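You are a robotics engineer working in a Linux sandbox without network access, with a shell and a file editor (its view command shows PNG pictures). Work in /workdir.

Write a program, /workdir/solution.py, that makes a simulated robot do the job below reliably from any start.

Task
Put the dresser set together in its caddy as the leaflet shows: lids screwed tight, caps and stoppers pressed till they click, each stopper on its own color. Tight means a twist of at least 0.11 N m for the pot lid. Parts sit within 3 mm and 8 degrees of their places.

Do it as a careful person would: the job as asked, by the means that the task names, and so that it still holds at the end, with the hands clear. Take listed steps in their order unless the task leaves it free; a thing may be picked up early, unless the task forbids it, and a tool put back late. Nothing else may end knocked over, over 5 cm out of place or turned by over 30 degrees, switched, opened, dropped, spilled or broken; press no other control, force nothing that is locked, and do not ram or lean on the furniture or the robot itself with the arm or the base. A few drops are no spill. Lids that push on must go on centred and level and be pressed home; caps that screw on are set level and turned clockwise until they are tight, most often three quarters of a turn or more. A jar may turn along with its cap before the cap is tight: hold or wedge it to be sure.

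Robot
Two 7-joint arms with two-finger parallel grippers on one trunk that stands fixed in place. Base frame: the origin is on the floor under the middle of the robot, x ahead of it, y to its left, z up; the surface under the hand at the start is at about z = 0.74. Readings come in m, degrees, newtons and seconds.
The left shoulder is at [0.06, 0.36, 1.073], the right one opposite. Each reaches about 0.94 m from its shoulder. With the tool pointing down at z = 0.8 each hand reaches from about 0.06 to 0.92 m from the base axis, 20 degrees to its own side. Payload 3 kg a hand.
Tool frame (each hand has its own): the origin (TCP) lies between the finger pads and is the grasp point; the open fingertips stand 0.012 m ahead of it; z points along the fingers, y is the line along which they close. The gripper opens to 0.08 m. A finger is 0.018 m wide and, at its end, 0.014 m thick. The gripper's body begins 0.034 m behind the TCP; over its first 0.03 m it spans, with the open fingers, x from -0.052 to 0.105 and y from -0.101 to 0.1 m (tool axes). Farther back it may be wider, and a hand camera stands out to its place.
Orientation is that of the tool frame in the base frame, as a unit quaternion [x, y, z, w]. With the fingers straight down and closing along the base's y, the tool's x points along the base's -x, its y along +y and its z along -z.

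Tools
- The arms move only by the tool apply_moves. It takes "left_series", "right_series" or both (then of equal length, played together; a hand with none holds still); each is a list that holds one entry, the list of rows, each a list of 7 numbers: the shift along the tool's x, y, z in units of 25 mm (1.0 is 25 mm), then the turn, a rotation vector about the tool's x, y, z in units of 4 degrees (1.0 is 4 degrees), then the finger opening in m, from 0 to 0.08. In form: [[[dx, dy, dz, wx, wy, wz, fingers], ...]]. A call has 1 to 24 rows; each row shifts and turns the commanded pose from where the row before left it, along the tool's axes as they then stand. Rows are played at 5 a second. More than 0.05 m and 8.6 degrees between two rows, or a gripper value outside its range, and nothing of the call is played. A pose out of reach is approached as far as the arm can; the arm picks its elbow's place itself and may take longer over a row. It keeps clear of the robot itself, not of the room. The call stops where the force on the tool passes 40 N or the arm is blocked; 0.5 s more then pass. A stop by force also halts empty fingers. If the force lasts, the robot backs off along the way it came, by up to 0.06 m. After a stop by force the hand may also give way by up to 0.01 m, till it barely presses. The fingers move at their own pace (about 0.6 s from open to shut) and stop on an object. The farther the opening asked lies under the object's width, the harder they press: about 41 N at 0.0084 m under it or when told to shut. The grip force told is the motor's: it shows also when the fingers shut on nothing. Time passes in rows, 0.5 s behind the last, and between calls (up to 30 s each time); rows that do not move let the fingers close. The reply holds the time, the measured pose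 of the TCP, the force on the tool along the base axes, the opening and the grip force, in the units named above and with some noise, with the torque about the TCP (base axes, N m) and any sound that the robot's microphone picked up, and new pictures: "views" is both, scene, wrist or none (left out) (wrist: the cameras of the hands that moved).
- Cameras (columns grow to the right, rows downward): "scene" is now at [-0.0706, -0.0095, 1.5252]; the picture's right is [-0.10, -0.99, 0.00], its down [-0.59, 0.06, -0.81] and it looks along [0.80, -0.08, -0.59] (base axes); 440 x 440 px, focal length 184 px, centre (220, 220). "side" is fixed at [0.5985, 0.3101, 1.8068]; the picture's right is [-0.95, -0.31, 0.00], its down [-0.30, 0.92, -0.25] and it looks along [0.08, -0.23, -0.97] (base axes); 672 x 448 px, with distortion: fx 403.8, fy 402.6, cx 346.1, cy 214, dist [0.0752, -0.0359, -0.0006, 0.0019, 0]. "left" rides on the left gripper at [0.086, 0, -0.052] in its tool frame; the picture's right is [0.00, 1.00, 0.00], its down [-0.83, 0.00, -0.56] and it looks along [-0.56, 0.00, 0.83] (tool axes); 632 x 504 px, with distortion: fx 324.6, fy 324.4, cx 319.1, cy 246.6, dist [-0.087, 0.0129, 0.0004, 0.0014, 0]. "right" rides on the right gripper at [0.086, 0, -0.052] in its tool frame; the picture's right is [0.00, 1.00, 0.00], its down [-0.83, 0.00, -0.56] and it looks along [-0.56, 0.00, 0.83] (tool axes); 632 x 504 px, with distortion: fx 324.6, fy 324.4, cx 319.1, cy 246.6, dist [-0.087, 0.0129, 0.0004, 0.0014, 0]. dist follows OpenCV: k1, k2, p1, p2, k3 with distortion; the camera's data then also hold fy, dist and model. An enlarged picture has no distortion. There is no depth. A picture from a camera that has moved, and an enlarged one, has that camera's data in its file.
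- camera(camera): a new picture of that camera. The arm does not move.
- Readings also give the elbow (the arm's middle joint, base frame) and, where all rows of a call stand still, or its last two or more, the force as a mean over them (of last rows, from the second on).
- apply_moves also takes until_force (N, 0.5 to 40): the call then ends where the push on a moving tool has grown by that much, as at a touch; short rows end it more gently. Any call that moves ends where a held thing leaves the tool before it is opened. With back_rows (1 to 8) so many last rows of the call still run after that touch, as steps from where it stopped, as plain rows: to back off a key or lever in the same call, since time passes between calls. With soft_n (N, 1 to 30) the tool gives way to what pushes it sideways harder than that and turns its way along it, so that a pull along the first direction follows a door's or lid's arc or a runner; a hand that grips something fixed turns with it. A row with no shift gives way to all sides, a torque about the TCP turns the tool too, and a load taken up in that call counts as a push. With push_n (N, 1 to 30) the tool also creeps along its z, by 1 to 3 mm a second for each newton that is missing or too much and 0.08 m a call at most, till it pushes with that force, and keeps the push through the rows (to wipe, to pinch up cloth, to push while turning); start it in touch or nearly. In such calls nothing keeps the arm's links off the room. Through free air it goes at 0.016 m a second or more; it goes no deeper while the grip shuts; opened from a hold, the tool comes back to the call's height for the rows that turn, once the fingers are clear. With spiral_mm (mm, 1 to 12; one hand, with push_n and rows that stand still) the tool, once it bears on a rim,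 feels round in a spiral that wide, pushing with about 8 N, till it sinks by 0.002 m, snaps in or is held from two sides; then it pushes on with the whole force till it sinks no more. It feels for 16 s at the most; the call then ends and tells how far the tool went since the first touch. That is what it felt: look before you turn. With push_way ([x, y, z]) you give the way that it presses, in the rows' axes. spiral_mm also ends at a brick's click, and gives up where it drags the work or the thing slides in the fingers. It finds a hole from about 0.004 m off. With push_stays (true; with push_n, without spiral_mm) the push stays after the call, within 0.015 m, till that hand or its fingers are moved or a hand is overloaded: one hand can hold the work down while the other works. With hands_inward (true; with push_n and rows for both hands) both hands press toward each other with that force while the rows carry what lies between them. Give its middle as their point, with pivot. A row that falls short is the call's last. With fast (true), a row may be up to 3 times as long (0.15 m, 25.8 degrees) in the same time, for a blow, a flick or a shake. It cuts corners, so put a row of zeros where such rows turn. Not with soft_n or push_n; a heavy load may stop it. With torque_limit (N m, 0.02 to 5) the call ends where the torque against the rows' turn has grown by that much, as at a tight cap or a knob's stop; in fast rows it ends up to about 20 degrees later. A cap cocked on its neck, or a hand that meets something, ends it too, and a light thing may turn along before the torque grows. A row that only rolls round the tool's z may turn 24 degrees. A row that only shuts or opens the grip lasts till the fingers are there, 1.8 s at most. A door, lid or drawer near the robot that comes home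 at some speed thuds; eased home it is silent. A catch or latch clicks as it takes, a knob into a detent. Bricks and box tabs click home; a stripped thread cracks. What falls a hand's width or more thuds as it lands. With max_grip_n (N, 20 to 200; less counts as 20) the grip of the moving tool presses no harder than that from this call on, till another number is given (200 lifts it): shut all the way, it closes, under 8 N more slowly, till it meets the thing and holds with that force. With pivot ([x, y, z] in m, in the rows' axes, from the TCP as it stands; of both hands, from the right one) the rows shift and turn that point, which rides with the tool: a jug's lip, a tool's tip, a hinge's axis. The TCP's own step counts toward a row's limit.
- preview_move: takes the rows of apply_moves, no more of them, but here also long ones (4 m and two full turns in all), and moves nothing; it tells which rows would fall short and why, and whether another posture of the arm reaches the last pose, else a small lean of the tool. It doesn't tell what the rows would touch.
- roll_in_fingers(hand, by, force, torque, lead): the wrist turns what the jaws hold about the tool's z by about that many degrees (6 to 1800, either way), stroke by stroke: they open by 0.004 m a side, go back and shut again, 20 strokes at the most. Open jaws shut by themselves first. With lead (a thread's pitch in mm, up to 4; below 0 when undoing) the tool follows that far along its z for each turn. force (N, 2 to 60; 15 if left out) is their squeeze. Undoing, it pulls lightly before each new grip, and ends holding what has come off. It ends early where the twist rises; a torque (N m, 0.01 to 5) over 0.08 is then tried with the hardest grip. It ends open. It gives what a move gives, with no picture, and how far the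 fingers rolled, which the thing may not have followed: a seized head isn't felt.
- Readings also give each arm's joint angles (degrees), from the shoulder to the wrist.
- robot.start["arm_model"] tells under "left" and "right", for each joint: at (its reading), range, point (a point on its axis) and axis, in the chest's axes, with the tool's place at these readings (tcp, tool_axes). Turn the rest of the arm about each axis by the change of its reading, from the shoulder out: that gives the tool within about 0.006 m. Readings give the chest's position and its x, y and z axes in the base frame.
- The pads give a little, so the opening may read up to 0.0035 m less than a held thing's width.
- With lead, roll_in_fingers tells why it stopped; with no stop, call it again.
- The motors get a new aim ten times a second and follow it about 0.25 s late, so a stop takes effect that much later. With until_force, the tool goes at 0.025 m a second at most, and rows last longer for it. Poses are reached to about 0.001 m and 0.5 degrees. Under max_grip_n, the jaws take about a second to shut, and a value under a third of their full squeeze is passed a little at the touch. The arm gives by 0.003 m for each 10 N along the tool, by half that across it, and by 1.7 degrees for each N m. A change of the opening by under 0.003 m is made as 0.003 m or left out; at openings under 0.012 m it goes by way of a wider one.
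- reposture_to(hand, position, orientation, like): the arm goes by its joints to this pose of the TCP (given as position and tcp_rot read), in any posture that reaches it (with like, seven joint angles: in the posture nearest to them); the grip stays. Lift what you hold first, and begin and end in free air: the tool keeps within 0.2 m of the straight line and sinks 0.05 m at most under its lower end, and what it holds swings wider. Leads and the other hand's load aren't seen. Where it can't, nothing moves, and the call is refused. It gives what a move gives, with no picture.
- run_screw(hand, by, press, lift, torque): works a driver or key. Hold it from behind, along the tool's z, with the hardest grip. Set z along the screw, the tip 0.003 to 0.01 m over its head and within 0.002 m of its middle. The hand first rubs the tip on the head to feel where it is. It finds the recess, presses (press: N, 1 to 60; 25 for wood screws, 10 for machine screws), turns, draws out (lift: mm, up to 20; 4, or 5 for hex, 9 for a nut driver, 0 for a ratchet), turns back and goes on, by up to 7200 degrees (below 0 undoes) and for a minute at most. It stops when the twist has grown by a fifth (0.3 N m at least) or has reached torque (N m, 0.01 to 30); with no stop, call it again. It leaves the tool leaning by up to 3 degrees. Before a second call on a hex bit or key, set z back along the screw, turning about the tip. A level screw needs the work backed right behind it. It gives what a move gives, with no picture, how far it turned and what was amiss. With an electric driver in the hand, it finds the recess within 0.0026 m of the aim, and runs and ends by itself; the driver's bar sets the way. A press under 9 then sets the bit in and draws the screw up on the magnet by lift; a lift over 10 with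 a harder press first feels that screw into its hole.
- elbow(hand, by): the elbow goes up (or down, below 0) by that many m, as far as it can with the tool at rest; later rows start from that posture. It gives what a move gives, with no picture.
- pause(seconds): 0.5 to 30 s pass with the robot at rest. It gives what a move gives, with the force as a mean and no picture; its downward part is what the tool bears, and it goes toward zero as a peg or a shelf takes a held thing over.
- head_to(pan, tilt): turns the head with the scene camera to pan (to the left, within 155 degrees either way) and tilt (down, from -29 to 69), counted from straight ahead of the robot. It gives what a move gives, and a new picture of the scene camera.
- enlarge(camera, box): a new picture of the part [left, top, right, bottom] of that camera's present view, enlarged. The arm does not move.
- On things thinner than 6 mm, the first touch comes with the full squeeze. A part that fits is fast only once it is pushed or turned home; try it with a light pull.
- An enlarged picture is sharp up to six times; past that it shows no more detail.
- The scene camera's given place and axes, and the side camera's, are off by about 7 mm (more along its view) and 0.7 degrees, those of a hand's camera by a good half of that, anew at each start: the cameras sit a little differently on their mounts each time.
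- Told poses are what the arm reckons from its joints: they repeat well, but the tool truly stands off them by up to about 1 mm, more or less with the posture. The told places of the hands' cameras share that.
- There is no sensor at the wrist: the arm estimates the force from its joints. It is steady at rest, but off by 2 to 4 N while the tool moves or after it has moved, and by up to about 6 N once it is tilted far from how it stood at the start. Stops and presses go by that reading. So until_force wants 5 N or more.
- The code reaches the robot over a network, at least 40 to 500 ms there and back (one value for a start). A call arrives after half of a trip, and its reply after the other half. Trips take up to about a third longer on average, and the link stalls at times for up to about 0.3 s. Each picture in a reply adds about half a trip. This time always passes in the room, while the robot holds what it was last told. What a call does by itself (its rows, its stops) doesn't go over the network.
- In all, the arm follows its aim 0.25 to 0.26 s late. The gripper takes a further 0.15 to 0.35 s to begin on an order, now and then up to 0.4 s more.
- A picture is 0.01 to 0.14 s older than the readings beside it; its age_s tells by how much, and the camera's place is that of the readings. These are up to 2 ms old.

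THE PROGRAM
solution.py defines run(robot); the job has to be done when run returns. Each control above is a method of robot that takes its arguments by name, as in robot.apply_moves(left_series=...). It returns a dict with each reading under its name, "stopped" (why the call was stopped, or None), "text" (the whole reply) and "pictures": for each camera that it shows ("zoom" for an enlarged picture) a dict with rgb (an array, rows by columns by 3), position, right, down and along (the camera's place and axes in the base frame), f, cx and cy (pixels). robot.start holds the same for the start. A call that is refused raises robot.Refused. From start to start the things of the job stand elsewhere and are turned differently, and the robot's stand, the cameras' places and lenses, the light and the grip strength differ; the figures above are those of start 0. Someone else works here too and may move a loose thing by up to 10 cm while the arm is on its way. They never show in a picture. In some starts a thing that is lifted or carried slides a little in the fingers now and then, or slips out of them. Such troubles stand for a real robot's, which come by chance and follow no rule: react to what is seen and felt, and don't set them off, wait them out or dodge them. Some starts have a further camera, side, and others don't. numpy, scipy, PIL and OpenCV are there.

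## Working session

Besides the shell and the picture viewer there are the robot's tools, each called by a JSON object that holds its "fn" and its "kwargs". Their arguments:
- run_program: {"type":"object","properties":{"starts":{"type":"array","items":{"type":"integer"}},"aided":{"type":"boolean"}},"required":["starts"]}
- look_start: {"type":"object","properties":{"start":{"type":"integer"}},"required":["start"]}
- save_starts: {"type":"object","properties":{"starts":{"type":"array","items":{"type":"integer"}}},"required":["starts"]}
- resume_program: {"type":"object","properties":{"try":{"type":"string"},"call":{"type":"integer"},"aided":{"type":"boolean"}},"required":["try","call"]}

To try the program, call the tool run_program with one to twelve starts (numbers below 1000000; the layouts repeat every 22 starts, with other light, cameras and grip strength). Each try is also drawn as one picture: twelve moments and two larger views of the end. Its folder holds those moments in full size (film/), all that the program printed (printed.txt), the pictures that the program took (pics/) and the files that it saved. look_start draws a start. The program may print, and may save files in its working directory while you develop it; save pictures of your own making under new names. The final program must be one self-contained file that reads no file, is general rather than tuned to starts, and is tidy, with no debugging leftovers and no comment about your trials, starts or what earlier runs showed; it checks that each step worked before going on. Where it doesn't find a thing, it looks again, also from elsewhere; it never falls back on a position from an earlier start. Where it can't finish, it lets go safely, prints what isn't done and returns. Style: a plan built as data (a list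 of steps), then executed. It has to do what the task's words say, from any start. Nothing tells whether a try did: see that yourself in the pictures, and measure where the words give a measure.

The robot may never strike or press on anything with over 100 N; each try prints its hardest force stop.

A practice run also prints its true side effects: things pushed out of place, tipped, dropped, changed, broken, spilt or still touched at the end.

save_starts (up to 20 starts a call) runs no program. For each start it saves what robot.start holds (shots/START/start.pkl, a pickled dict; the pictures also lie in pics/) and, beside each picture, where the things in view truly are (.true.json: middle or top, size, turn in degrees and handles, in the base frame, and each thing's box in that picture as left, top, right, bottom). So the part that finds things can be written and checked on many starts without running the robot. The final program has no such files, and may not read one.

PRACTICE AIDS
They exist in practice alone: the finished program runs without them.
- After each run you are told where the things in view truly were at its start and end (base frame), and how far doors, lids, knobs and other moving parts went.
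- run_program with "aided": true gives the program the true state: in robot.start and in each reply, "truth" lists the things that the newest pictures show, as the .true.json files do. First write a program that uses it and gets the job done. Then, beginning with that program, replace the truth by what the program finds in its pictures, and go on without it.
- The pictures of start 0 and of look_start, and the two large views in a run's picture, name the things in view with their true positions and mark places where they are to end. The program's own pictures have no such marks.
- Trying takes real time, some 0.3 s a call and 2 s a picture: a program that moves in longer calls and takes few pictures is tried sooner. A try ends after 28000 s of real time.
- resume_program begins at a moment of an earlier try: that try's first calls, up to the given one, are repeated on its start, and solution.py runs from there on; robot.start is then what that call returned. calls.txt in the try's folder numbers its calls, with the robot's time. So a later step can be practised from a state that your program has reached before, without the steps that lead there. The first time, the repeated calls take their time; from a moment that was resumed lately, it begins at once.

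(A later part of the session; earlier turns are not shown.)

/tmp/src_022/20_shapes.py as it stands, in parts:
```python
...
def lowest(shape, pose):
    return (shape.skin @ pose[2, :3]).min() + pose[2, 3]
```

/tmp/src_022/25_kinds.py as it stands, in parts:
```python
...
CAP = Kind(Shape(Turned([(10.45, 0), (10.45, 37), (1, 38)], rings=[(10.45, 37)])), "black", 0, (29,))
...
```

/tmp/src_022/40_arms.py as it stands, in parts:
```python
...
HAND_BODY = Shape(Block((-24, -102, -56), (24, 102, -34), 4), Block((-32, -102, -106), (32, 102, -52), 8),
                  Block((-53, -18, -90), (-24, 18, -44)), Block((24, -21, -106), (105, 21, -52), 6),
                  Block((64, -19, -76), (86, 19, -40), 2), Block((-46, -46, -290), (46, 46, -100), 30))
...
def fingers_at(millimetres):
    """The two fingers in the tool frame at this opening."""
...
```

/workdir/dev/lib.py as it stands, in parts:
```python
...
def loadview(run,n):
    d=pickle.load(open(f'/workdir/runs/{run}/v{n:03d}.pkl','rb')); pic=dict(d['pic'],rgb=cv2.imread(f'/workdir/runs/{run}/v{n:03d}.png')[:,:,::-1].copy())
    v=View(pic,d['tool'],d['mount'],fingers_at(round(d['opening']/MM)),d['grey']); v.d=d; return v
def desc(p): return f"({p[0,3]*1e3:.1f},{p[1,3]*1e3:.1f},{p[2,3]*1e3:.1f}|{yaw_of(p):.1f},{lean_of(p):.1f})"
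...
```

```bash
cd /workdir && python dev/brief.py 023_start13 stopper; python dev/brief.py 023_start6 lid; awk '/view 72 /,/view 83 /' runs/023_start13/log.txt | cut -c1-210 | grep -v "follow\|view" | head -50
```

```text
## 023_start13
   blue stopper: DROP x75(767,-92,764,-64,14)e.61 leg19 crash x82- !v92 is nowhere to be seen x93- !v103 is nowhere to be seen x104- !v114 is nowhere to be seen x115- !v125 is nowhere to be seen x126- !v136 is nowhere to be seen x137- !v147 is nowhere to be seen x148- !v158 is nowhere to be seen GAVE UP
   pink stopper: DROP x161(730,-170,750,-94,90)e.81 leg42lay
## 023_start6
   right lid: DROP x44(776,-221,757,88,180)e.86 leg47lay !v61 the caddy isn't where it was x62[caddy](755,-36,740,-75,0)e.82 !v67 isn't in its place x68(743,-133,778,0,0)e.78 !v73 isn't in its place x74(742,-133,778,0,0)e.74
  HEIGHT green stopper (-0.1,-0.1,59.9|0.0,0.0) seen 0.70 edges 0.83 paint 0.93
===== set blue stopper [187] t=575.7
  ROUTE blue stopper right cost 2.5 h 32 w 21.6 pick (642.6,-267.4,777.0|-104.5,166.0) place (818.3,-44.8,841.6|18.8,166.0) goal (818.3,-44.8,809.7|48.8,0.0) last True 0.1s
    [188] t=578.5 right (642.2,-268.4,875.8|-104.4,165.9) F[ 1.3 -2.8  1.1] T[ 3.9  1.7 -1.2]e-1 g30.0/0.0 j7 -47.7 el [ 27.1  -34.21 132.11] []
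    [189] t=580.6 right (643.3,-266.8,805.3|-104.6,165.9) F[-1.6 -2.1  1.3] T[1.4 0.5 1.1]e-1 g30.0/0.0 j7 -43.8 el [ 30.41 -33.79 128.9 ] []
    [190] t=581.6 right (643.4,-266.9,805.6|-104.6,166.0) F[-1.6 -2.2  1.3] T[1.4 0.6 1.1]e-1 g30.0/0.2 j7 -43.8 el [ 30.41 -33.88 128.89] []
    [191] t=583.9 right (643.0,-266.9,776.8|-104.6,166.0) F[0.5 0.6 0.7] T[ 1.1  0.4 -0.7]e-1 g30.0/0.1 j7 -42.5 el [ 31.7  -33.6  127.29] []
    [192] t=585.4 right (642.8,-266.7,777.2|-104.6,166.0) F[0.6 1.1 0.3] T[ 1.6  0.3 -0.5]e-1 g21.1/19.4 j7 -42.5 el [ 31.71 -33.59 127.41] []
    [193] t=586.8 right (642.8,-266.7,797.4|-104.6,166.0) F[ 0.  -0.8  0. ] T[ 2.5  0.8 -1.8]e-1 g21.1/18.4 j7 -43.4 el [ 30.71 -33.79 128.51] []
    [194] t=591.2 right (806.3,-58.7,875.6|11.0,167.5) F[-0.8 -2.3 -0.6] T[ 1.8 -0.5 -1.2]e-1 g27.1/0.1 j7 -152.8 el [ 36.58 -30.7  117.32] []
  FORCED DROP blue stopper (805.9,-58.2,843.8|41.3,1.8)
  MISHAP [194] v74 the blue stopper slipped out of the fingers
    [195] t=592.5 right (806.8,-59.1,875.4|10.8,167.3) F[-0.7 -2.3 -1.1] T[ 3.  -0.8 -0.1]e-1 g35.1/0.0 j7 -152.7 el [ 36.58 -30.7  117.32] []
    [196] t=594.1 right (806.7,-59.5,930.7|10.7,167.4) F[-0.3 -1.7  0. ] T[ 2.8  0.7 -1. ]e-1 g35.1/0.1 j7 -153.8 el [ 35.78 -30.91 119.68] []
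    [197] t=596.0 right (789.5,-57.6,990.8|-0.1,161.9) F[-0.3 -2.2  0.7] T[1.8 0.6 1.5]e-1 g80.0/0.1 j7 -138.2 el [ 33.11 -31.   124.79] []
    [198] t=601.7 right (749.0,-58.1,985.8|-179.9,179.7) F[-0.5 -0.5 -0.5] T[ 0.9 -0.6  0.4]e-1 g80.0/0.0 j7 26.5 el [ 31.9  -26.2  124.72] []
    [199] t=605.5 right (806.8,-173.3,962.2|-89.6,164.9) F[ 1.2 -1.6  1.2] T[1.2 2.3 0.2]e-1 g80.0/0.0 j7 -76.1 el [ 34.99 -35.5  122.4 ] []
  EXAMINE blue stopper v75 at (805.9,-58.2,843.8|41.3,1.8) -> (767.4,-91.6,763.7|-63.6,13.8) seen 1.00 edges 0.61 paint 0.78 6.9s
===== set blue stopper [199] t=605.5
  ROUTE blue stopper left cost 19.9 h 42 w 21.2 pick (771.8,-100.5,804.2|-16.0,133.8) place (581.8,116.1,781.7|60.0,128.0) goal (581.8,116.1,740.0|0.0,0.0) last False 6.1s
    [200] t=622.0 right (398.4,-502.3,1002.4|179.5,179.8) F[ 0.5 -1.9  0. ] T[ 2.7  1.4 -1. ]e-1 g80.0/0.1 j7 -28.3 el [  1.09 -30.19 139.08] []
    [201] t=628.3 left (756.3,-76.4,980.2|-5.2,135.6) F[ 0.2  1.1 -0.5] T[-5.1 -0.6 -2. ]e-1 g31.0/0.1 j7 -101.0 el [ 34.09  27.31 121.49] []
    [202] t=630.1 left (771.3,-101.0,874.5|-15.9,133.9) F[-1.   0.4  0.4] T[-2.6  0.8 -1.4]e-1 g31.0/0.0 j7 -104.2 el [ 35.4   23.51 114.01] []
    [203] t=631.9 left (772.3,-100.4,823.4|-22.1,133.6) F[-0.3  0.5 -0.8] T[-5.   0.3 -1.8]e-1 g31.0/0.1 j7 -104.7 el [ 36.09  24.   111.09] []
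    [204] t=633.6 left (772.6,-100.6,823.3|-22.1,133.7) F[ 0.6  0.9 -0.5] T[-4.   1.5 -1.9]e-1 g31.0/0.1 j7 -104.9 el [ 36.1   24.   110.98] []
    [205] t=635.5 left (773.2,-101.3,804.6|-22.1,133.6) F[-0.5  1.  -1.2] T[-4.8  1.9 -1. ]e-1 g31.0/0.0 j7 -104.4 el [ 36.09  23.5  109.7 ] []
    [206] t=637.0 left (773.2,-101.2,804.5|-22.1,133.6) F[-0.7  1.2 -0.1] T[-5.   2.2 -1.6]e-1 g20.4/19.1 j7 -104.5 el [ 36.09  23.5  109.7 ] []
    [207] t=638.4 left (773.9,-100.9,825.1|-22.1,133.7) F[-0.8  0.  -1.2] T[-3.8  1.  -1.9]e-1 g20.4/19.5 j7 -105.3 el [ 36.11  23.79 111.1 ] []
    [208] t=642.2 left (581.7,117.2,811.8|60.3,127.6) F[-1.3  2.   1.1] T[ 0.6 -1.2 -5. ]e-1 g20.4/19.3 j7 -30.4 el [ 32.5  29.  125.1] []
      held d=[ 0.83  0.7  -1.07] rot=[0.02 0.05 0.04] -> (582.1,116.6,771.0|-0.0,0.3) seen 0.73 edges 0.94 paint 0.51 
    [209] t=644.1 left (581.4,115.8,790.5|60.7,128.0) F[0.4 1.4 1.5] T[-0.8 -0.1 -3.4]e-1 g20.4/19.6 j7 -28.9 el [ 33.38  28.89 123.71] []
    [210] t=645.1 left (581.3,116.0,790.5|60.7,128.0) F[0.6 1.3 1.6] T[-0.9  0.  -3.3]e-1 g20.4/19.8 j7 -29.0 el [ 33.38  28.89 123.71] []
      held d=[ 1.39  0.71 -1.29] rot=[0.06 0.03 0.09] -> (581.8,115.2,750.3|0.0,0.2) seen 0.73 edges 0.88 paint 0.50 
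    [211] t=647.4 left (581.3,116.3,782.3|60.7,128.0) F[-1.   1.9  2. ] T[-2.7 -0.8 -3.9]e-1 g20.4/19.4 j7 -28.5 el [ 33.6   28.69 123.07] ['stopped in row 7 (left hand): UF']
  LOWERED blue stopper d=[ 0.02 -0.51  2.09] F=[-1.   1.9  2. ] touch
    [212] t=649.1 left (581.3,116.3,782.2|60.7,128.1) F[-0.7  2.   1.7] T[-2.6 -0.8 -3.9]e-1 g28.3/0.0 j7 -28.5 el [ 33.6   28.69 123.07] ['heard: crash']
    [213] t=650.7 left (581.9,116.5,837.4|60.7,128.1) F[ 0.2  1.3 -1.3] T[ 0.5 -1.1 -4.7]e-1 g28.3/0.1 j7 -32.2 el [ 31.51  29.5  126.7 ] []
    [214] t=654.0 left (614.1,173.0,994.7|59.7,179.7) F[ 0.6  0.6 -0.1] T[-1.5  1.4 -1. ]e-1 g80.0/0.0 j7 -84.9 el [ 22.7   40.39 134.98] []
    [215] t=659.7 left (588.3,124.8,1003.7|-119.9,162.0) F[ 0.9  0.8 -0.2] T[-0.3  1.9 -0.8]e-1 g80.0/0.0 j7 75.3 el [ 20.9   35.5  136.29] []
```

```bash
cd /workdir && awk '/view 46 /,/view 75 /' runs/023_start6/log.txt | grep -v "    view" | sed -e 's/ T\[.*\]e-1//' -e 's/ j7.*el \[[^]]*\]//' | cut -c1-190 | grep -v "follow right pot unseen" | sed -n 1,125p
```

```text
  EXAMINE right lid v44 at (743.0,-133.5,813.9|25.5,0.3) -> (775.6,-220.8,757.0|87.6,180.0) seen 1.00 edges 0.86 paint 0.67 2.6s
===== set right lid [108] t=343.6
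  ROUTE right lid right cost 47.4 h -1 w 42.9 pick (777.6,-229.6,758.0|102.6,128.0) place (593.3,-126.3,770.3|-90.0,142.0) goal (593.3,-125.3,761.3|180.0,90.0) last False 9.8s
    [109] t=358.4 right (777.6,-228.9,874.5|102.8,127.6) F[ 0.   1.2 -0.5] g51.0/0.0 []
      follow right lid d=[0.38 0.69 0.  ] -> (776.0,-220.1,757.0|87.6,180.0) seen 1.00 edges 0.90 paint 0.77
    [110] t=360.5 right (778.1,-229.5,778.3|102.2,128.0) F[-0.9  0.6 -0.4] g51.0/0.1 []
    [111] t=361.3 right (778.1,-229.6,778.4|102.3,128.2) F[-0.8  0.7 -0.4] g51.0/0.0 []
      follow right lid d=[0.21 0.16 0.  ] -> (776.2,-220.0,757.0|87.6,180.0) seen 1.00 edges 0.76 paint 0.58
    [112] t=363.0 right (778.4,-228.9,758.5|102.8,128.2) F[-1.8  1.2  0.5] g51.0/0.1 []
    [113] t=364.4 right (778.4,-228.8,758.2|102.8,128.2) F[-1.8  1.5  0.7] g42.1/19.3 []
    [114] t=365.6 right (778.0,-228.7,777.5|102.6,128.2) F[-0.9  1.  -1.2] g42.1/19.6 []
    [115] t=371.0 right (601.8,-130.8,860.5|-100.2,140.9) F[ 0.1  0.9 -1. ] g42.1/19.6 []
    [116] t=372.4 right (593.3,-125.4,800.4|-90.0,141.9) F[-0.3  1.2 -0.1] g42.1/18.6 []
      held d=[-13.26   0.15   8.95] rot=[  0.01 -25.44   0.02] -> (593.2,-107.4,788.8|122.0,64.6) seen 1.00 edges 0.86 paint 0.75 SLID
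    [117] t=374.2 right (593.5,-136.9,789.4|-90.3,166.8) F[ 0.   0.8 -0.2] g42.1/19.2 []
    [118] t=375.0 right (593.6,-136.9,789.4|-90.2,166.8) F[ 0.3  0.8 -0.4] g42.1/19.0 []
      held d=[ 0.88  0.59 -0.69] rot=[0.07 0.03 0.08] -> (593.0,-140.7,781.1|-122.5,115.1) seen 0.89 edges 0.67 paint 0.63 
    [119] t=376.8 right (593.9,-124.9,780.8|-89.6,141.9) F[-0.8 -0.2 -1.1] g42.1/19.3 []
    [120] t=377.6 right (594.0,-125.7,780.5|-89.6,142.0) F[-0.4 -0.1 -1.4] g42.1/19.0 []
      held d=[ 1.14  0.55 -0.88] rot=[0.05 0.04 0.06] -> (593.5,-126.0,771.4|-179.0,90.3) seen 0.89 edges 0.68 paint 0.59 
    [121] t=380.1 right (593.9,-125.2,770.8|-89.6,142.0) F[-0.1  0.8  0. ] g42.1/19.2 ['stopped in row 7 (right hand): UF']
  LOWERED right lid d=[ 0.08 -0.18  0.37] F=[-0.1  0.8  0. ] touch
    [122] t=381.3 right (593.9,-125.2,770.8|-89.6,142.0) F[ 0.   0.9 -0.3] g50.2/0.1 []
    [123] t=382.6 right (594.2,-125.6,825.9|-89.8,142.0) F[-0.4  0.6 -1.6] g50.2/0.0 []
  ROUTE right lid right cost 15.8 h 19 w 42.9 pick (593.3,-106.3,761.3|-90.0,142.0) place (743.3,-133.1,802.1|-79.9,128.0) goal (743.3,-133.1,783.1|115.1,0.0) last True 1.5s
    [124] t=387.4 right (592.6,-105.9,874.9|-90.1,142.2) F[0.9 0.  0.2] g50.2/0.0 []
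      follow right lid d=[1.83 0.81 0.  ] -> (595.1,-124.5,761.3|179.9,90.0) seen 1.00 edges 0.92 paint 0.72
    [125] t=389.1 right (595.8,-105.7,804.1|-90.2,142.2) F[0.6 0.6 1.4] g50.2/0.1 []
    [126] t=389.9 right (595.6,-105.7,804.1|-90.2,142.2) F[0.7 0.6 0.9] g50.2/0.1 []
      follow right lid d=[-0.1  -0.07  0.  ] -> (595.0,-124.6,761.3|180.0,90.0) seen 1.00 edges 0.81 paint 0.69
    [127] t=392.5 right (594.9,-105.7,761.6|-90.2,142.2) F[0.  0.4 1.6] g50.2/0.0 []
    [128] t=393.7 right (595.0,-105.6,761.6|-90.2,141.8) F[0.2 0.1 1.3] g42.2/18.8 []
    [129] t=394.9 right (594.6,-106.0,781.1|-90.2,141.8) F[ 1.8  0.1 -1.4] g42.2/18.8 []
    [130] t=398.5 right (743.7,-134.0,832.8|-80.2,128.1) F[-0.2  1.5 -1.1] g42.2/18.4 []
      held d=[0.08 0.   0.12] rot=[ 0.08  0.27 -0.1 ] -> (743.7,-133.7,813.7|115.1,0.4) seen 0.93 edges 0.73 paint 0.58 
      follow caddy d=[ 0.25  0.73 -0.13] -> (737.1,-33.8,739.9|-65.1,0.0) seen 0.38 edges 0.96 paint 0.28
      follow right pot d=[0.13 1.67 0.  ] -> (743.3,-130.7,747.9|26.5,0.0) seen 0.72 edges 0.86 paint 0.12
    [131] t=400.6 right (743.2,-130.0,811.2|-79.5,127.5) F[-0.3  1.1 -0.6] g42.2/18.5 []
    [132] t=401.4 right (743.2,-130.1,811.4|-79.5,127.5) F[ 0.   0.9 -0.7] g42.2/18.2 []
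      held d=[ 0.09 -0.01  0.14] rot=[ 0.07  0.31 -0.09] -> (743.0,-129.6,792.3|116.3,0.4) seen 0.93 edges 0.57 paint 0.61 
      follow caddy d=[-0.01 -0.05  0.29] -> (737.1,-33.9,740.2|-65.3,0.0) seen 0.38 edges 0.89 paint 0.37
      follow right pot d=[ 0.33 -2.37  0.  ] -> (743.3,-133.2,748.2|26.8,0.0) seen 0.55 edges 0.80 paint 0.00
    [133] t=402.7 right (743.9,-134.5,812.9|-78.4,128.1) F[-1.   1.9 -1. ] g42.2/18.5 []
    [134] t=403.5 right (743.8,-134.2,812.9|-78.4,128.1) F[-0.9  2.  -1. ] g42.2/19.2 []
      held d=[0.11 0.   0.16] rot=[ 0.08  0.35 -0.1 ] -> (743.7,-133.9,793.7|116.7,0.4) seen 0.93 edges 0.81 paint 0.61 
      follow caddy d=[0.35 0.01 0.19] -> (737.4,-33.8,740.4|-65.1,0.0) seen 0.36 edges 0.95 paint 0.24
      follow right pot d=[-0.71  3.79  0.  ] -> (743.2,-129.4,748.4|21.9,0.0) seen 0.55 edges 0.83 paint 0.01
    [135] t=404.6 right (742.1,-129.8,812.6|-83.4,127.7) F[-0.5  0.2 -1.1] g42.2/18.7 []
    [136] t=405.3 right (742.8,-129.7,812.2|-83.4,127.7) F[-0.2  0.3 -1.1] g42.2/18.5 []
      held d=[0.09 0.   0.1 ] rot=[ 0.09  0.28 -0.11] -> (742.7,-129.3,793.1|112.0,0.1) seen 0.93 edges 0.62 paint 0.61 
      follow caddy d=[ 0.07  0.03 -0.19] -> (737.5,-33.8,740.2|-65.2,0.0) seen 0.38 edges 0.98 paint 0.21
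      follow right pot d=[ 0.33 -0.11  0.  ] -> (743.6,-129.5,748.2|21.2,0.0) seen 0.55 edges 0.82 paint 0.01
    [137] t=407.9 right (743.4,-129.3,804.7|-83.7,127.7) F[-1.   0.6  1. ] g42.2/18.7 ['stopped in row 7 (right hand): UF']
  LOWERED right lid d=[-0.2   0.56  2.34] F=[-1.   0.6  1. ] touch
    [138] t=409.1 right (743.3,-129.2,804.7|-83.7,127.7) F[-1.2  0.7  0.7] g50.2/0.1 []
    [139] t=410.5 right (743.4,-129.7,859.2|-83.7,127.8) F[-0.2  1.7 -0.6] g50.2/0.1 []
    [140] t=411.3 right (743.4,-129.5,859.3|-83.7,127.7) F[-0.6  1.5 -0.4] g50.2/0.1 []
      follow caddy d=[-0.04 -0.52 -0.19] -> (737.4,-34.3,740.0|-65.0,0.0) seen 0.43 edges 0.88 paint 0.55
  HEIGHT right lid (-0.7,-2.0,35.0|90.0,0.0) seen 1.00 edges 0.83 paint 0.82
===== screw right lid [140] t=411.3
    [141] t=414.2 right (744.0,-130.1,875.2|-53.9,179.9) F[0.2 0.9 0. ] g50.2/0.0 []
      follow caddy d=[ 0.03  0.08 -0.18] -> (737.5,-34.3,739.9|-65.2,0.0) seen 0.68 edges 0.91 paint 0.94
      follow right lid d=[ 0.24 -2.37 -0.  ] -> (743.7,-132.3,782.9|111.2,0.0) seen 1.00 edges 0.84 paint 0.65
    [142] t=415.9 right (743.6,-132.3,821.2|-53.9,179.8) F[-0.1  0.5  1.1] g50.2/0.2 []
    [143] t=416.7 right (743.5,-132.5,821.0|-53.9,179.8) F[-0.1  0.6  0.8] g50.2/0.0 []
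      follow caddy d=[ 0.17 -0.02  0.05] -> (737.6,-34.3,739.9|-65.1,0.0) seen 0.57 edges 0.94 paint 0.83
      follow right lid d=[-0.14 -0.07 -0.  ] -> (743.9,-132.3,782.9|111.3,0.0) seen 1.00 edges 0.98 paint 0.72
    [144] t=418.5 right (743.5,-131.6,797.5|-53.6,179.7) F[-0.2  0.4  1. ] g50.2/0.0 []
    [145] t=420.2 right (743.5,-131.6,797.5|-53.6,179.7) F[-0.2  0.4  1. ] g42.0/24.8 []
    [146] t=462.9 right (743.2,-133.3,793.5|-161.7,179.3) F[0.3 0.5 0.6] g63.8/0.0 ['fingers rolled: 507.0', 'strokes: 5', 'stopped: the twist at the wrist rose to the torque asked for']
    [147] t=475.4 right (743.1,-133.5,793.5|-174.0,179.4) F[0.4 1.2 0.4] g63.8/0.0 ['fingers rolled: 9.0', 'strokes: 2', 'stopped: the twist at the wrist rose to the torque asked for']
    [148] t=488.1 right (743.2,-133.1,793.5|179.2,179.5) F[ 0.6 -0.1  0.4] g63.8/0.2 ['fingers rolled: 2.0', 'strokes: 2', 'stopped: the twist at the wrist rose to the torque asked for']
    [149] t=489.4 right (742.9,-133.2,848.3|179.2,179.4) F[-0.2  1.  -0.1] g63.8/0.1 []
    [150] t=490.2 right (743.1,-133.1,848.4|179.2,179.5) F[-0.3  1.   0.1] g63.8/0.1 []
      follow caddy d=[0. 0. 0.] -> (737.6,-34.3,739.9|-65.1,0.0) seen 0.56 edges 0.23 paint 0.84
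  MISHAP [150] v61 the caddy isn't where it was
  HEIGHT right lid (30.2,91.3,-7.6|-87.1,0.0) seen 0.56 edges 0.23 paint 0.84
    [151] t=492.1 right (743.3,-133.1,903.3|179.2,179.5) F[ 1.   0.6 -0.8] g63.8/0.0 []
    [152] t=494.2 right (677.0,-33.5,993.8|-179.9,179.7) F[0.4 0.1 0.1] g79.8/0.0 []
    [153] t=499.6 right (721.1,-35.7,1000.0|0.1,162.1) F[0.4 1.  0.3] g79.8/0.0 []
    [154] t=503.1 right (736.0,-154.1,970.0|-90.0,165.0) F[-0.3  0.   0. ] g79.8/0.1 []
  EXAMINE caddy v62 at (737.6,-34.3,739.9|-65.1,0.0) -> (754.9,-35.5,740.0|-75.4,0.0) seen 1.00 edges 0.82 paint 0.66 2.8s
===== screw right lid [154] t=503.1
    [155] t=507.7 right (743.1,-130.0,874.5|-79.1,179.8) F[0.1 0.7 0.4] g50.8/0.0 []
      follow caddy d=[ 0.21  0.27 -0.17] -> (755.1,-35.2,739.8|-75.4,0.0) seen 0.71 edges 0.94 paint 0.86
      follow right lid d=[-0.95 -2.41 -0.  ] -> (743.2,-132.8,777.8|11.0,0.0) seen 0.85 edges 0.90 paint 0.75
    [156] t=509.4 right (743.7,-132.8,816.3|-79.1,179.8) F[0.2 1.6 0.9] g50.8/0.1 []
    [157] t=510.1 right (743.7,-132.7,816.4|-79.1,179.8) F[0.3 1.7 0.8] g50.8/0.0 []
      follow caddy d=[0.32 0.15 0.25] -> (755.5,-35.1,740.1|-75.4,0.0) seen 0.62 edges 0.94 paint 0.74
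      follow right lid d=[-0.18  0.02 -0.  ] -> (743.3,-132.7,778.1|11.0,0.0) seen 0.85 edges 0.92 paint 0.65
    [158] t=512.1 right (743.3,-132.8,792.9|-78.7,179.8) F[-0.2  1.1  1.2] g50.8/0.0 []
    [159] t=513.8 right (743.5,-132.4,792.9|-78.7,179.9) F[-0.4  0.8  1.3] g42.1/25.1 []
    [160] t=526.1 right (743.6,-132.4,792.8|-87.1,179.8) F[0.5 0.4 1.3] g64.6/0.1 ['fingers rolled: 2.0', 'strokes: 2', 'stopped: the twist at the wrist rose to the torque asked for']
    [161] t=538.3 right (743.2,-132.4,792.6|-93.5,179.9) F[-1.  -0.3  0.3] g62.8/0.1 ['fingers rolled: 2.0', 'strokes: 2', 'stopped: the twist at the wrist rose to the torque asked for']
    [162] t=551.2 right (743.0,-132.4,792.7|-99.0,179.8) F[ 0.4 -0.8  0.6] g63.2/0.0 ['fingers rolled: 2.0', 'strokes: 2', 'stopped: the twist at the wrist rose to the torque asked for']
    [163] t=552.6 right (742.8,-132.4,847.4|-99.0,179.8) F[-0.5  0.6 -0.6] g63.2/0.1 []
    [164] t=553.4 right (743.0,-132.3,847.3|-99.0,179.8) F[-0.6  0.7 -0.5] g63.2/0.0 []
      follow caddy d=[ 2.16 -0.19  0.  ] -> (757.6,-35.3,740.1|-77.3,0.0) seen 0.77 edges 0.92 paint 0.72
  MISHAP [164] v67 the right lid isn't in its place
  HEIGHT right lid (-0.9,-2.7,30.0|0.0,0.0) seen 0.90 edges 0.98 paint 0.75
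    [165] t=555.0 right (742.7,-132.2,902.0|-99.0,179.8) F[-0.6  0.8 -1.2] g63.2/0.0 []
    [166] t=556.9 right (742.1,-190.2,994.1|-90.2,179.9) F[-0.3  0.2 -0.1] g80.0/0.1 []
    [167] t=562.4 right (744.3,-146.8,1000.3|90.2,162.0) F[ 0.   0.6 -0.2] g80.0/0.0 []
    [168] t=567.8 right (733.5,-136.5,1000.9|-84.0,166.4) F[ 0.2  0.8 -0.5] g80.0/0.1 []
    [169] t=570.8 right (727.8,-131.7,1000.3|0.2,162.3) F[ 0.4  0.6 -0.4] g80.0/0.1 []
  EXAMINE right lid v68 at (743.5,-130.1,778.1|9.1,0.0) -> (743.3,-132.9,777.7|0.0,0.0) seen 0.80 edges 0.78 paint 0.68 0.7s
===== screw right lid [169] t=570.8
    [170] t=574.7 right (743.5,-133.7,874.9|-75.2,179.8) F[0.4 0.2 0.2] g51.0/0.0 []
      follow caddy d=[ 0.08  0.05 -0.47] -> (757.7,-35.2,739.6|-77.3,0.0) seen 0.68 edges 0.97 paint 0.85
      follow right lid d=[-0.38  0.14 -0.  ] -> (743.0,-132.7,777.3|0.0,0.0) seen 0.84 edges 0.90 paint 0.69
    [171] t=576.4 right (742.8,-132.1,817.0|-75.0,179.8) F[-0.2  0.6  0.4] g51.0/0.1 []
    [172] t=577.2 right (743.0,-132.6,816.1|-75.2,179.9) F[-0.3  1.1  0.6] g51.0/0.1 []
      follow caddy d=[-0.1  -0.12  0.57] -> (757.6,-35.3,740.2|-77.2,0.0) seen 0.60 edges 0.98 paint 0.77
      follow right lid d=[-0.34  0.14 -0.  ] -> (742.6,-132.7,777.8|0.0,0.0) seen 0.84 edges 0.83 paint 0.71
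    [173] t=579.1 right (741.9,-132.7,792.1|-74.7,180.0) F[0.2 0.3 0.6] g51.0/0.0 []
    [174] t=580.7 right (742.2,-132.6,792.4|-74.7,179.8) F[0.3 0.7 0.8] g42.2/25.0 []
    [175] t=592.6 right (742.3,-132.2,792.6|-80.6,179.8) F[0.8 1.  0.6] g64.1/0.1 ['fingers rolled: 3.0', 'strokes: 2', 'stopped: the twist at the wrist rose to the torque asked for']
    [176] t=605.0 right (742.8,-131.9,792.4|-89.2,179.7) F[ 1.2  0.  -0.4] g63.6/0.0 ['fingers rolled: 2.0', 'strokes: 2', 'stopped: the twist at the wrist rose to the torque asked for']
    [177] t=617.3 right (742.5,-131.9,792.3|-95.8,179.7) F[0.6 0.7 0.1] g63.8/0.2 ['fingers rolled: 2.0', 'strokes: 2', 'stopped: the twist at the wrist rose to the torque asked for']
    [178] t=618.7 right (742.1,-131.9,846.7|-95.8,179.7) F[ 1.3  0.5 -0.7] g63.8/0.1 []
    [179] t=619.5 right (742.2,-131.9,846.7|-95.8,179.7) F[ 1.3  0.5 -0.5] g63.8/0.2 []
      follow caddy d=[ 2.97  0.07 -0.18] -> (760.6,-35.3,740.0|-79.4,0.0) seen 0.77 edges 0.93 paint 0.73
  MISHAP [179] v73 the right lid isn't in its place
  HEIGHT right lid (-0.9,-2.8,29.9|0.0,0.0) seen 0.89 edges 0.97 paint 0.77
    [180] t=621.2 right (742.4,-132.0,901.3|-95.8,179.7) F[ 0.7  0.4 -1.5] g63.8/0.1 []
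```

```bash
cd /workdir && cat dev/ed.py; awk '/EXAMINE right cap v187/,/v193/' runs/023_start6/log.txt | grep  "ROUTE\|held\|MISHAP\|follow\|EXAM" | cut -c1-200 | head -12
python - <<'E'
exec(open('/workdir/dev/lib.py').read())
for n in (192,205,218,231):
    v=loadview('023_start6',n); st=v.d['state']; p=st['right cap'][0]
    tr=[t for t in v.d['truth'] if t['name']=='lipstick cap']
    print(n,desc(v.tool),desc(p),'cap low',lowest(CAP.shape,p)*1e3,'finger low',lowest(fingers_at(20),v.tool)*1e3,'body',lowest(HAND_BODY,v.tool)*1e3,tr[-1:])
E
```

```text
def sub(f,a,b):
    f='/workdir/src/'+f if '/' not in f else f
    s=open(f).read(); assert s.count(a)==1,(f,a,s.count(a)); open(f,'w').write(s.replace(a,b))
def cut(f,a,b,new):
    """replace from the start of a up to (not including) b; b None = end of file"""
    f='/workdir/src/'+f if '/' not in f else f
    s=open(f).read(); assert s.count(a)==1,(f,a,s.count(a)); i=s.index(a); j=len(s) if b is None else s.index(b,i+1)
    open(f,'w').write(s[:i]+new+s[j:])
  EXAMINE right cap v187 at (785.3,-420.8,740.0|60.0,0.0) -> (785.4,-420.7,778.0|163.1,180.0) seen 1.00 edges 0.93 paint 0.57 12.7s
  ROUTE right cap right cost 44.4 h 10 w 20.9 pick (780.6,-428.4,768.0|-121.9,142.0) place (586.3,-204.8,759.1|180.0,128.0) goal (596.3,-204.8,750.1|90.0,90.0) last False 15.1s
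      follow right cap d=[-0.27  0.45  0.  ] -> (785.1,-420.3,778.0|163.1,180.0) seen 1.00 edges 1.00 paint 0.91
      follow right cap d=[0.29 0.07 0.  ] -> (785.4,-420.2,778.0|163.1,180.0) seen 1.00 edges 0.97 paint 1.00
      held d=[ 1.02  0.01 -1.63] rot=[-0.01 -5.77  0.01] -> (596.4,-205.2,784.2|91.8,95.9) seen 0.58 edges 0.97 paint 0.89 SLID
  MISHAP [469] v192 the right cap can't be set down as it is held
  ROUTE right cap none 0.2s
  MISHAP [474] v192 the right cap can't be brought to its place
  EXAMINE right cap v193 at (596.0,-196.3,754.0|91.8,96.0) -> (559.3,-198.3,750.1|-179.5,90.0) seen 1.00 edges 0.95 paint 0.63 3.4s
192 (586.6,-205.2,788.9|-179.8,128.1) (595.8,-205.2,780.5|90.3,90.1) cap low 770.1018620691844 finger low 774.9947709161498 body 774.355448580024 [{'name': 'lipstick cap', 'centre': [0.577, -0.205, 0.781], 'size': [0.021, 0.021, 0.038], 'yaw': -90.0, 'tilt': 90, 'foot_top_z': [0.77, 0.792]}]
205 (593.0,-183.6,788.7|-150.4,128.2) (602.0,-178.5,780.0|120.0,90.2) cap low 769.4904451555426 finger low 774.7311366076476 body 774.188129793528 [{'name': 'lipstick cap', 'centre': [0.586, -0.188, 0.781], 'size': [0.021, 0.021, 0.038], 'yaw': -60.0, 'tilt': 90, 'foot_top_z': [0.767, 0.794]}]
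218 (592.5,-185.0,788.7|-150.6,128.5) (601.9,-179.6,779.9|119.9,90.3) cap low 769.3909542482525 finger low 774.7321641545744 body 774.4916133212943 [{'name': 'lipstick cap', 'centre': [0.585, -0.189, 0.78], 'size': [0.021, 0.021, 0.038], 'yaw': -60.0, 'tilt': 90, 'foot_top_z': [0.767, 0.794]}]
231 (592.5,-184.6,788.9|-150.4,128.1) (601.5,-179.5,780.3|-60.9,89.8) cap low 769.8365179667277 finger low 774.8353081288623 body 774.2440649684504 [{'name': 'lipstick cap', 'centre': [0.585, -0.189, 0.781], 'size': [0.021, 0.021, 0.038], 'yaw': -60.0, 'tilt': 90, 'foot_top_z': [0.766, 0.796]}]
```

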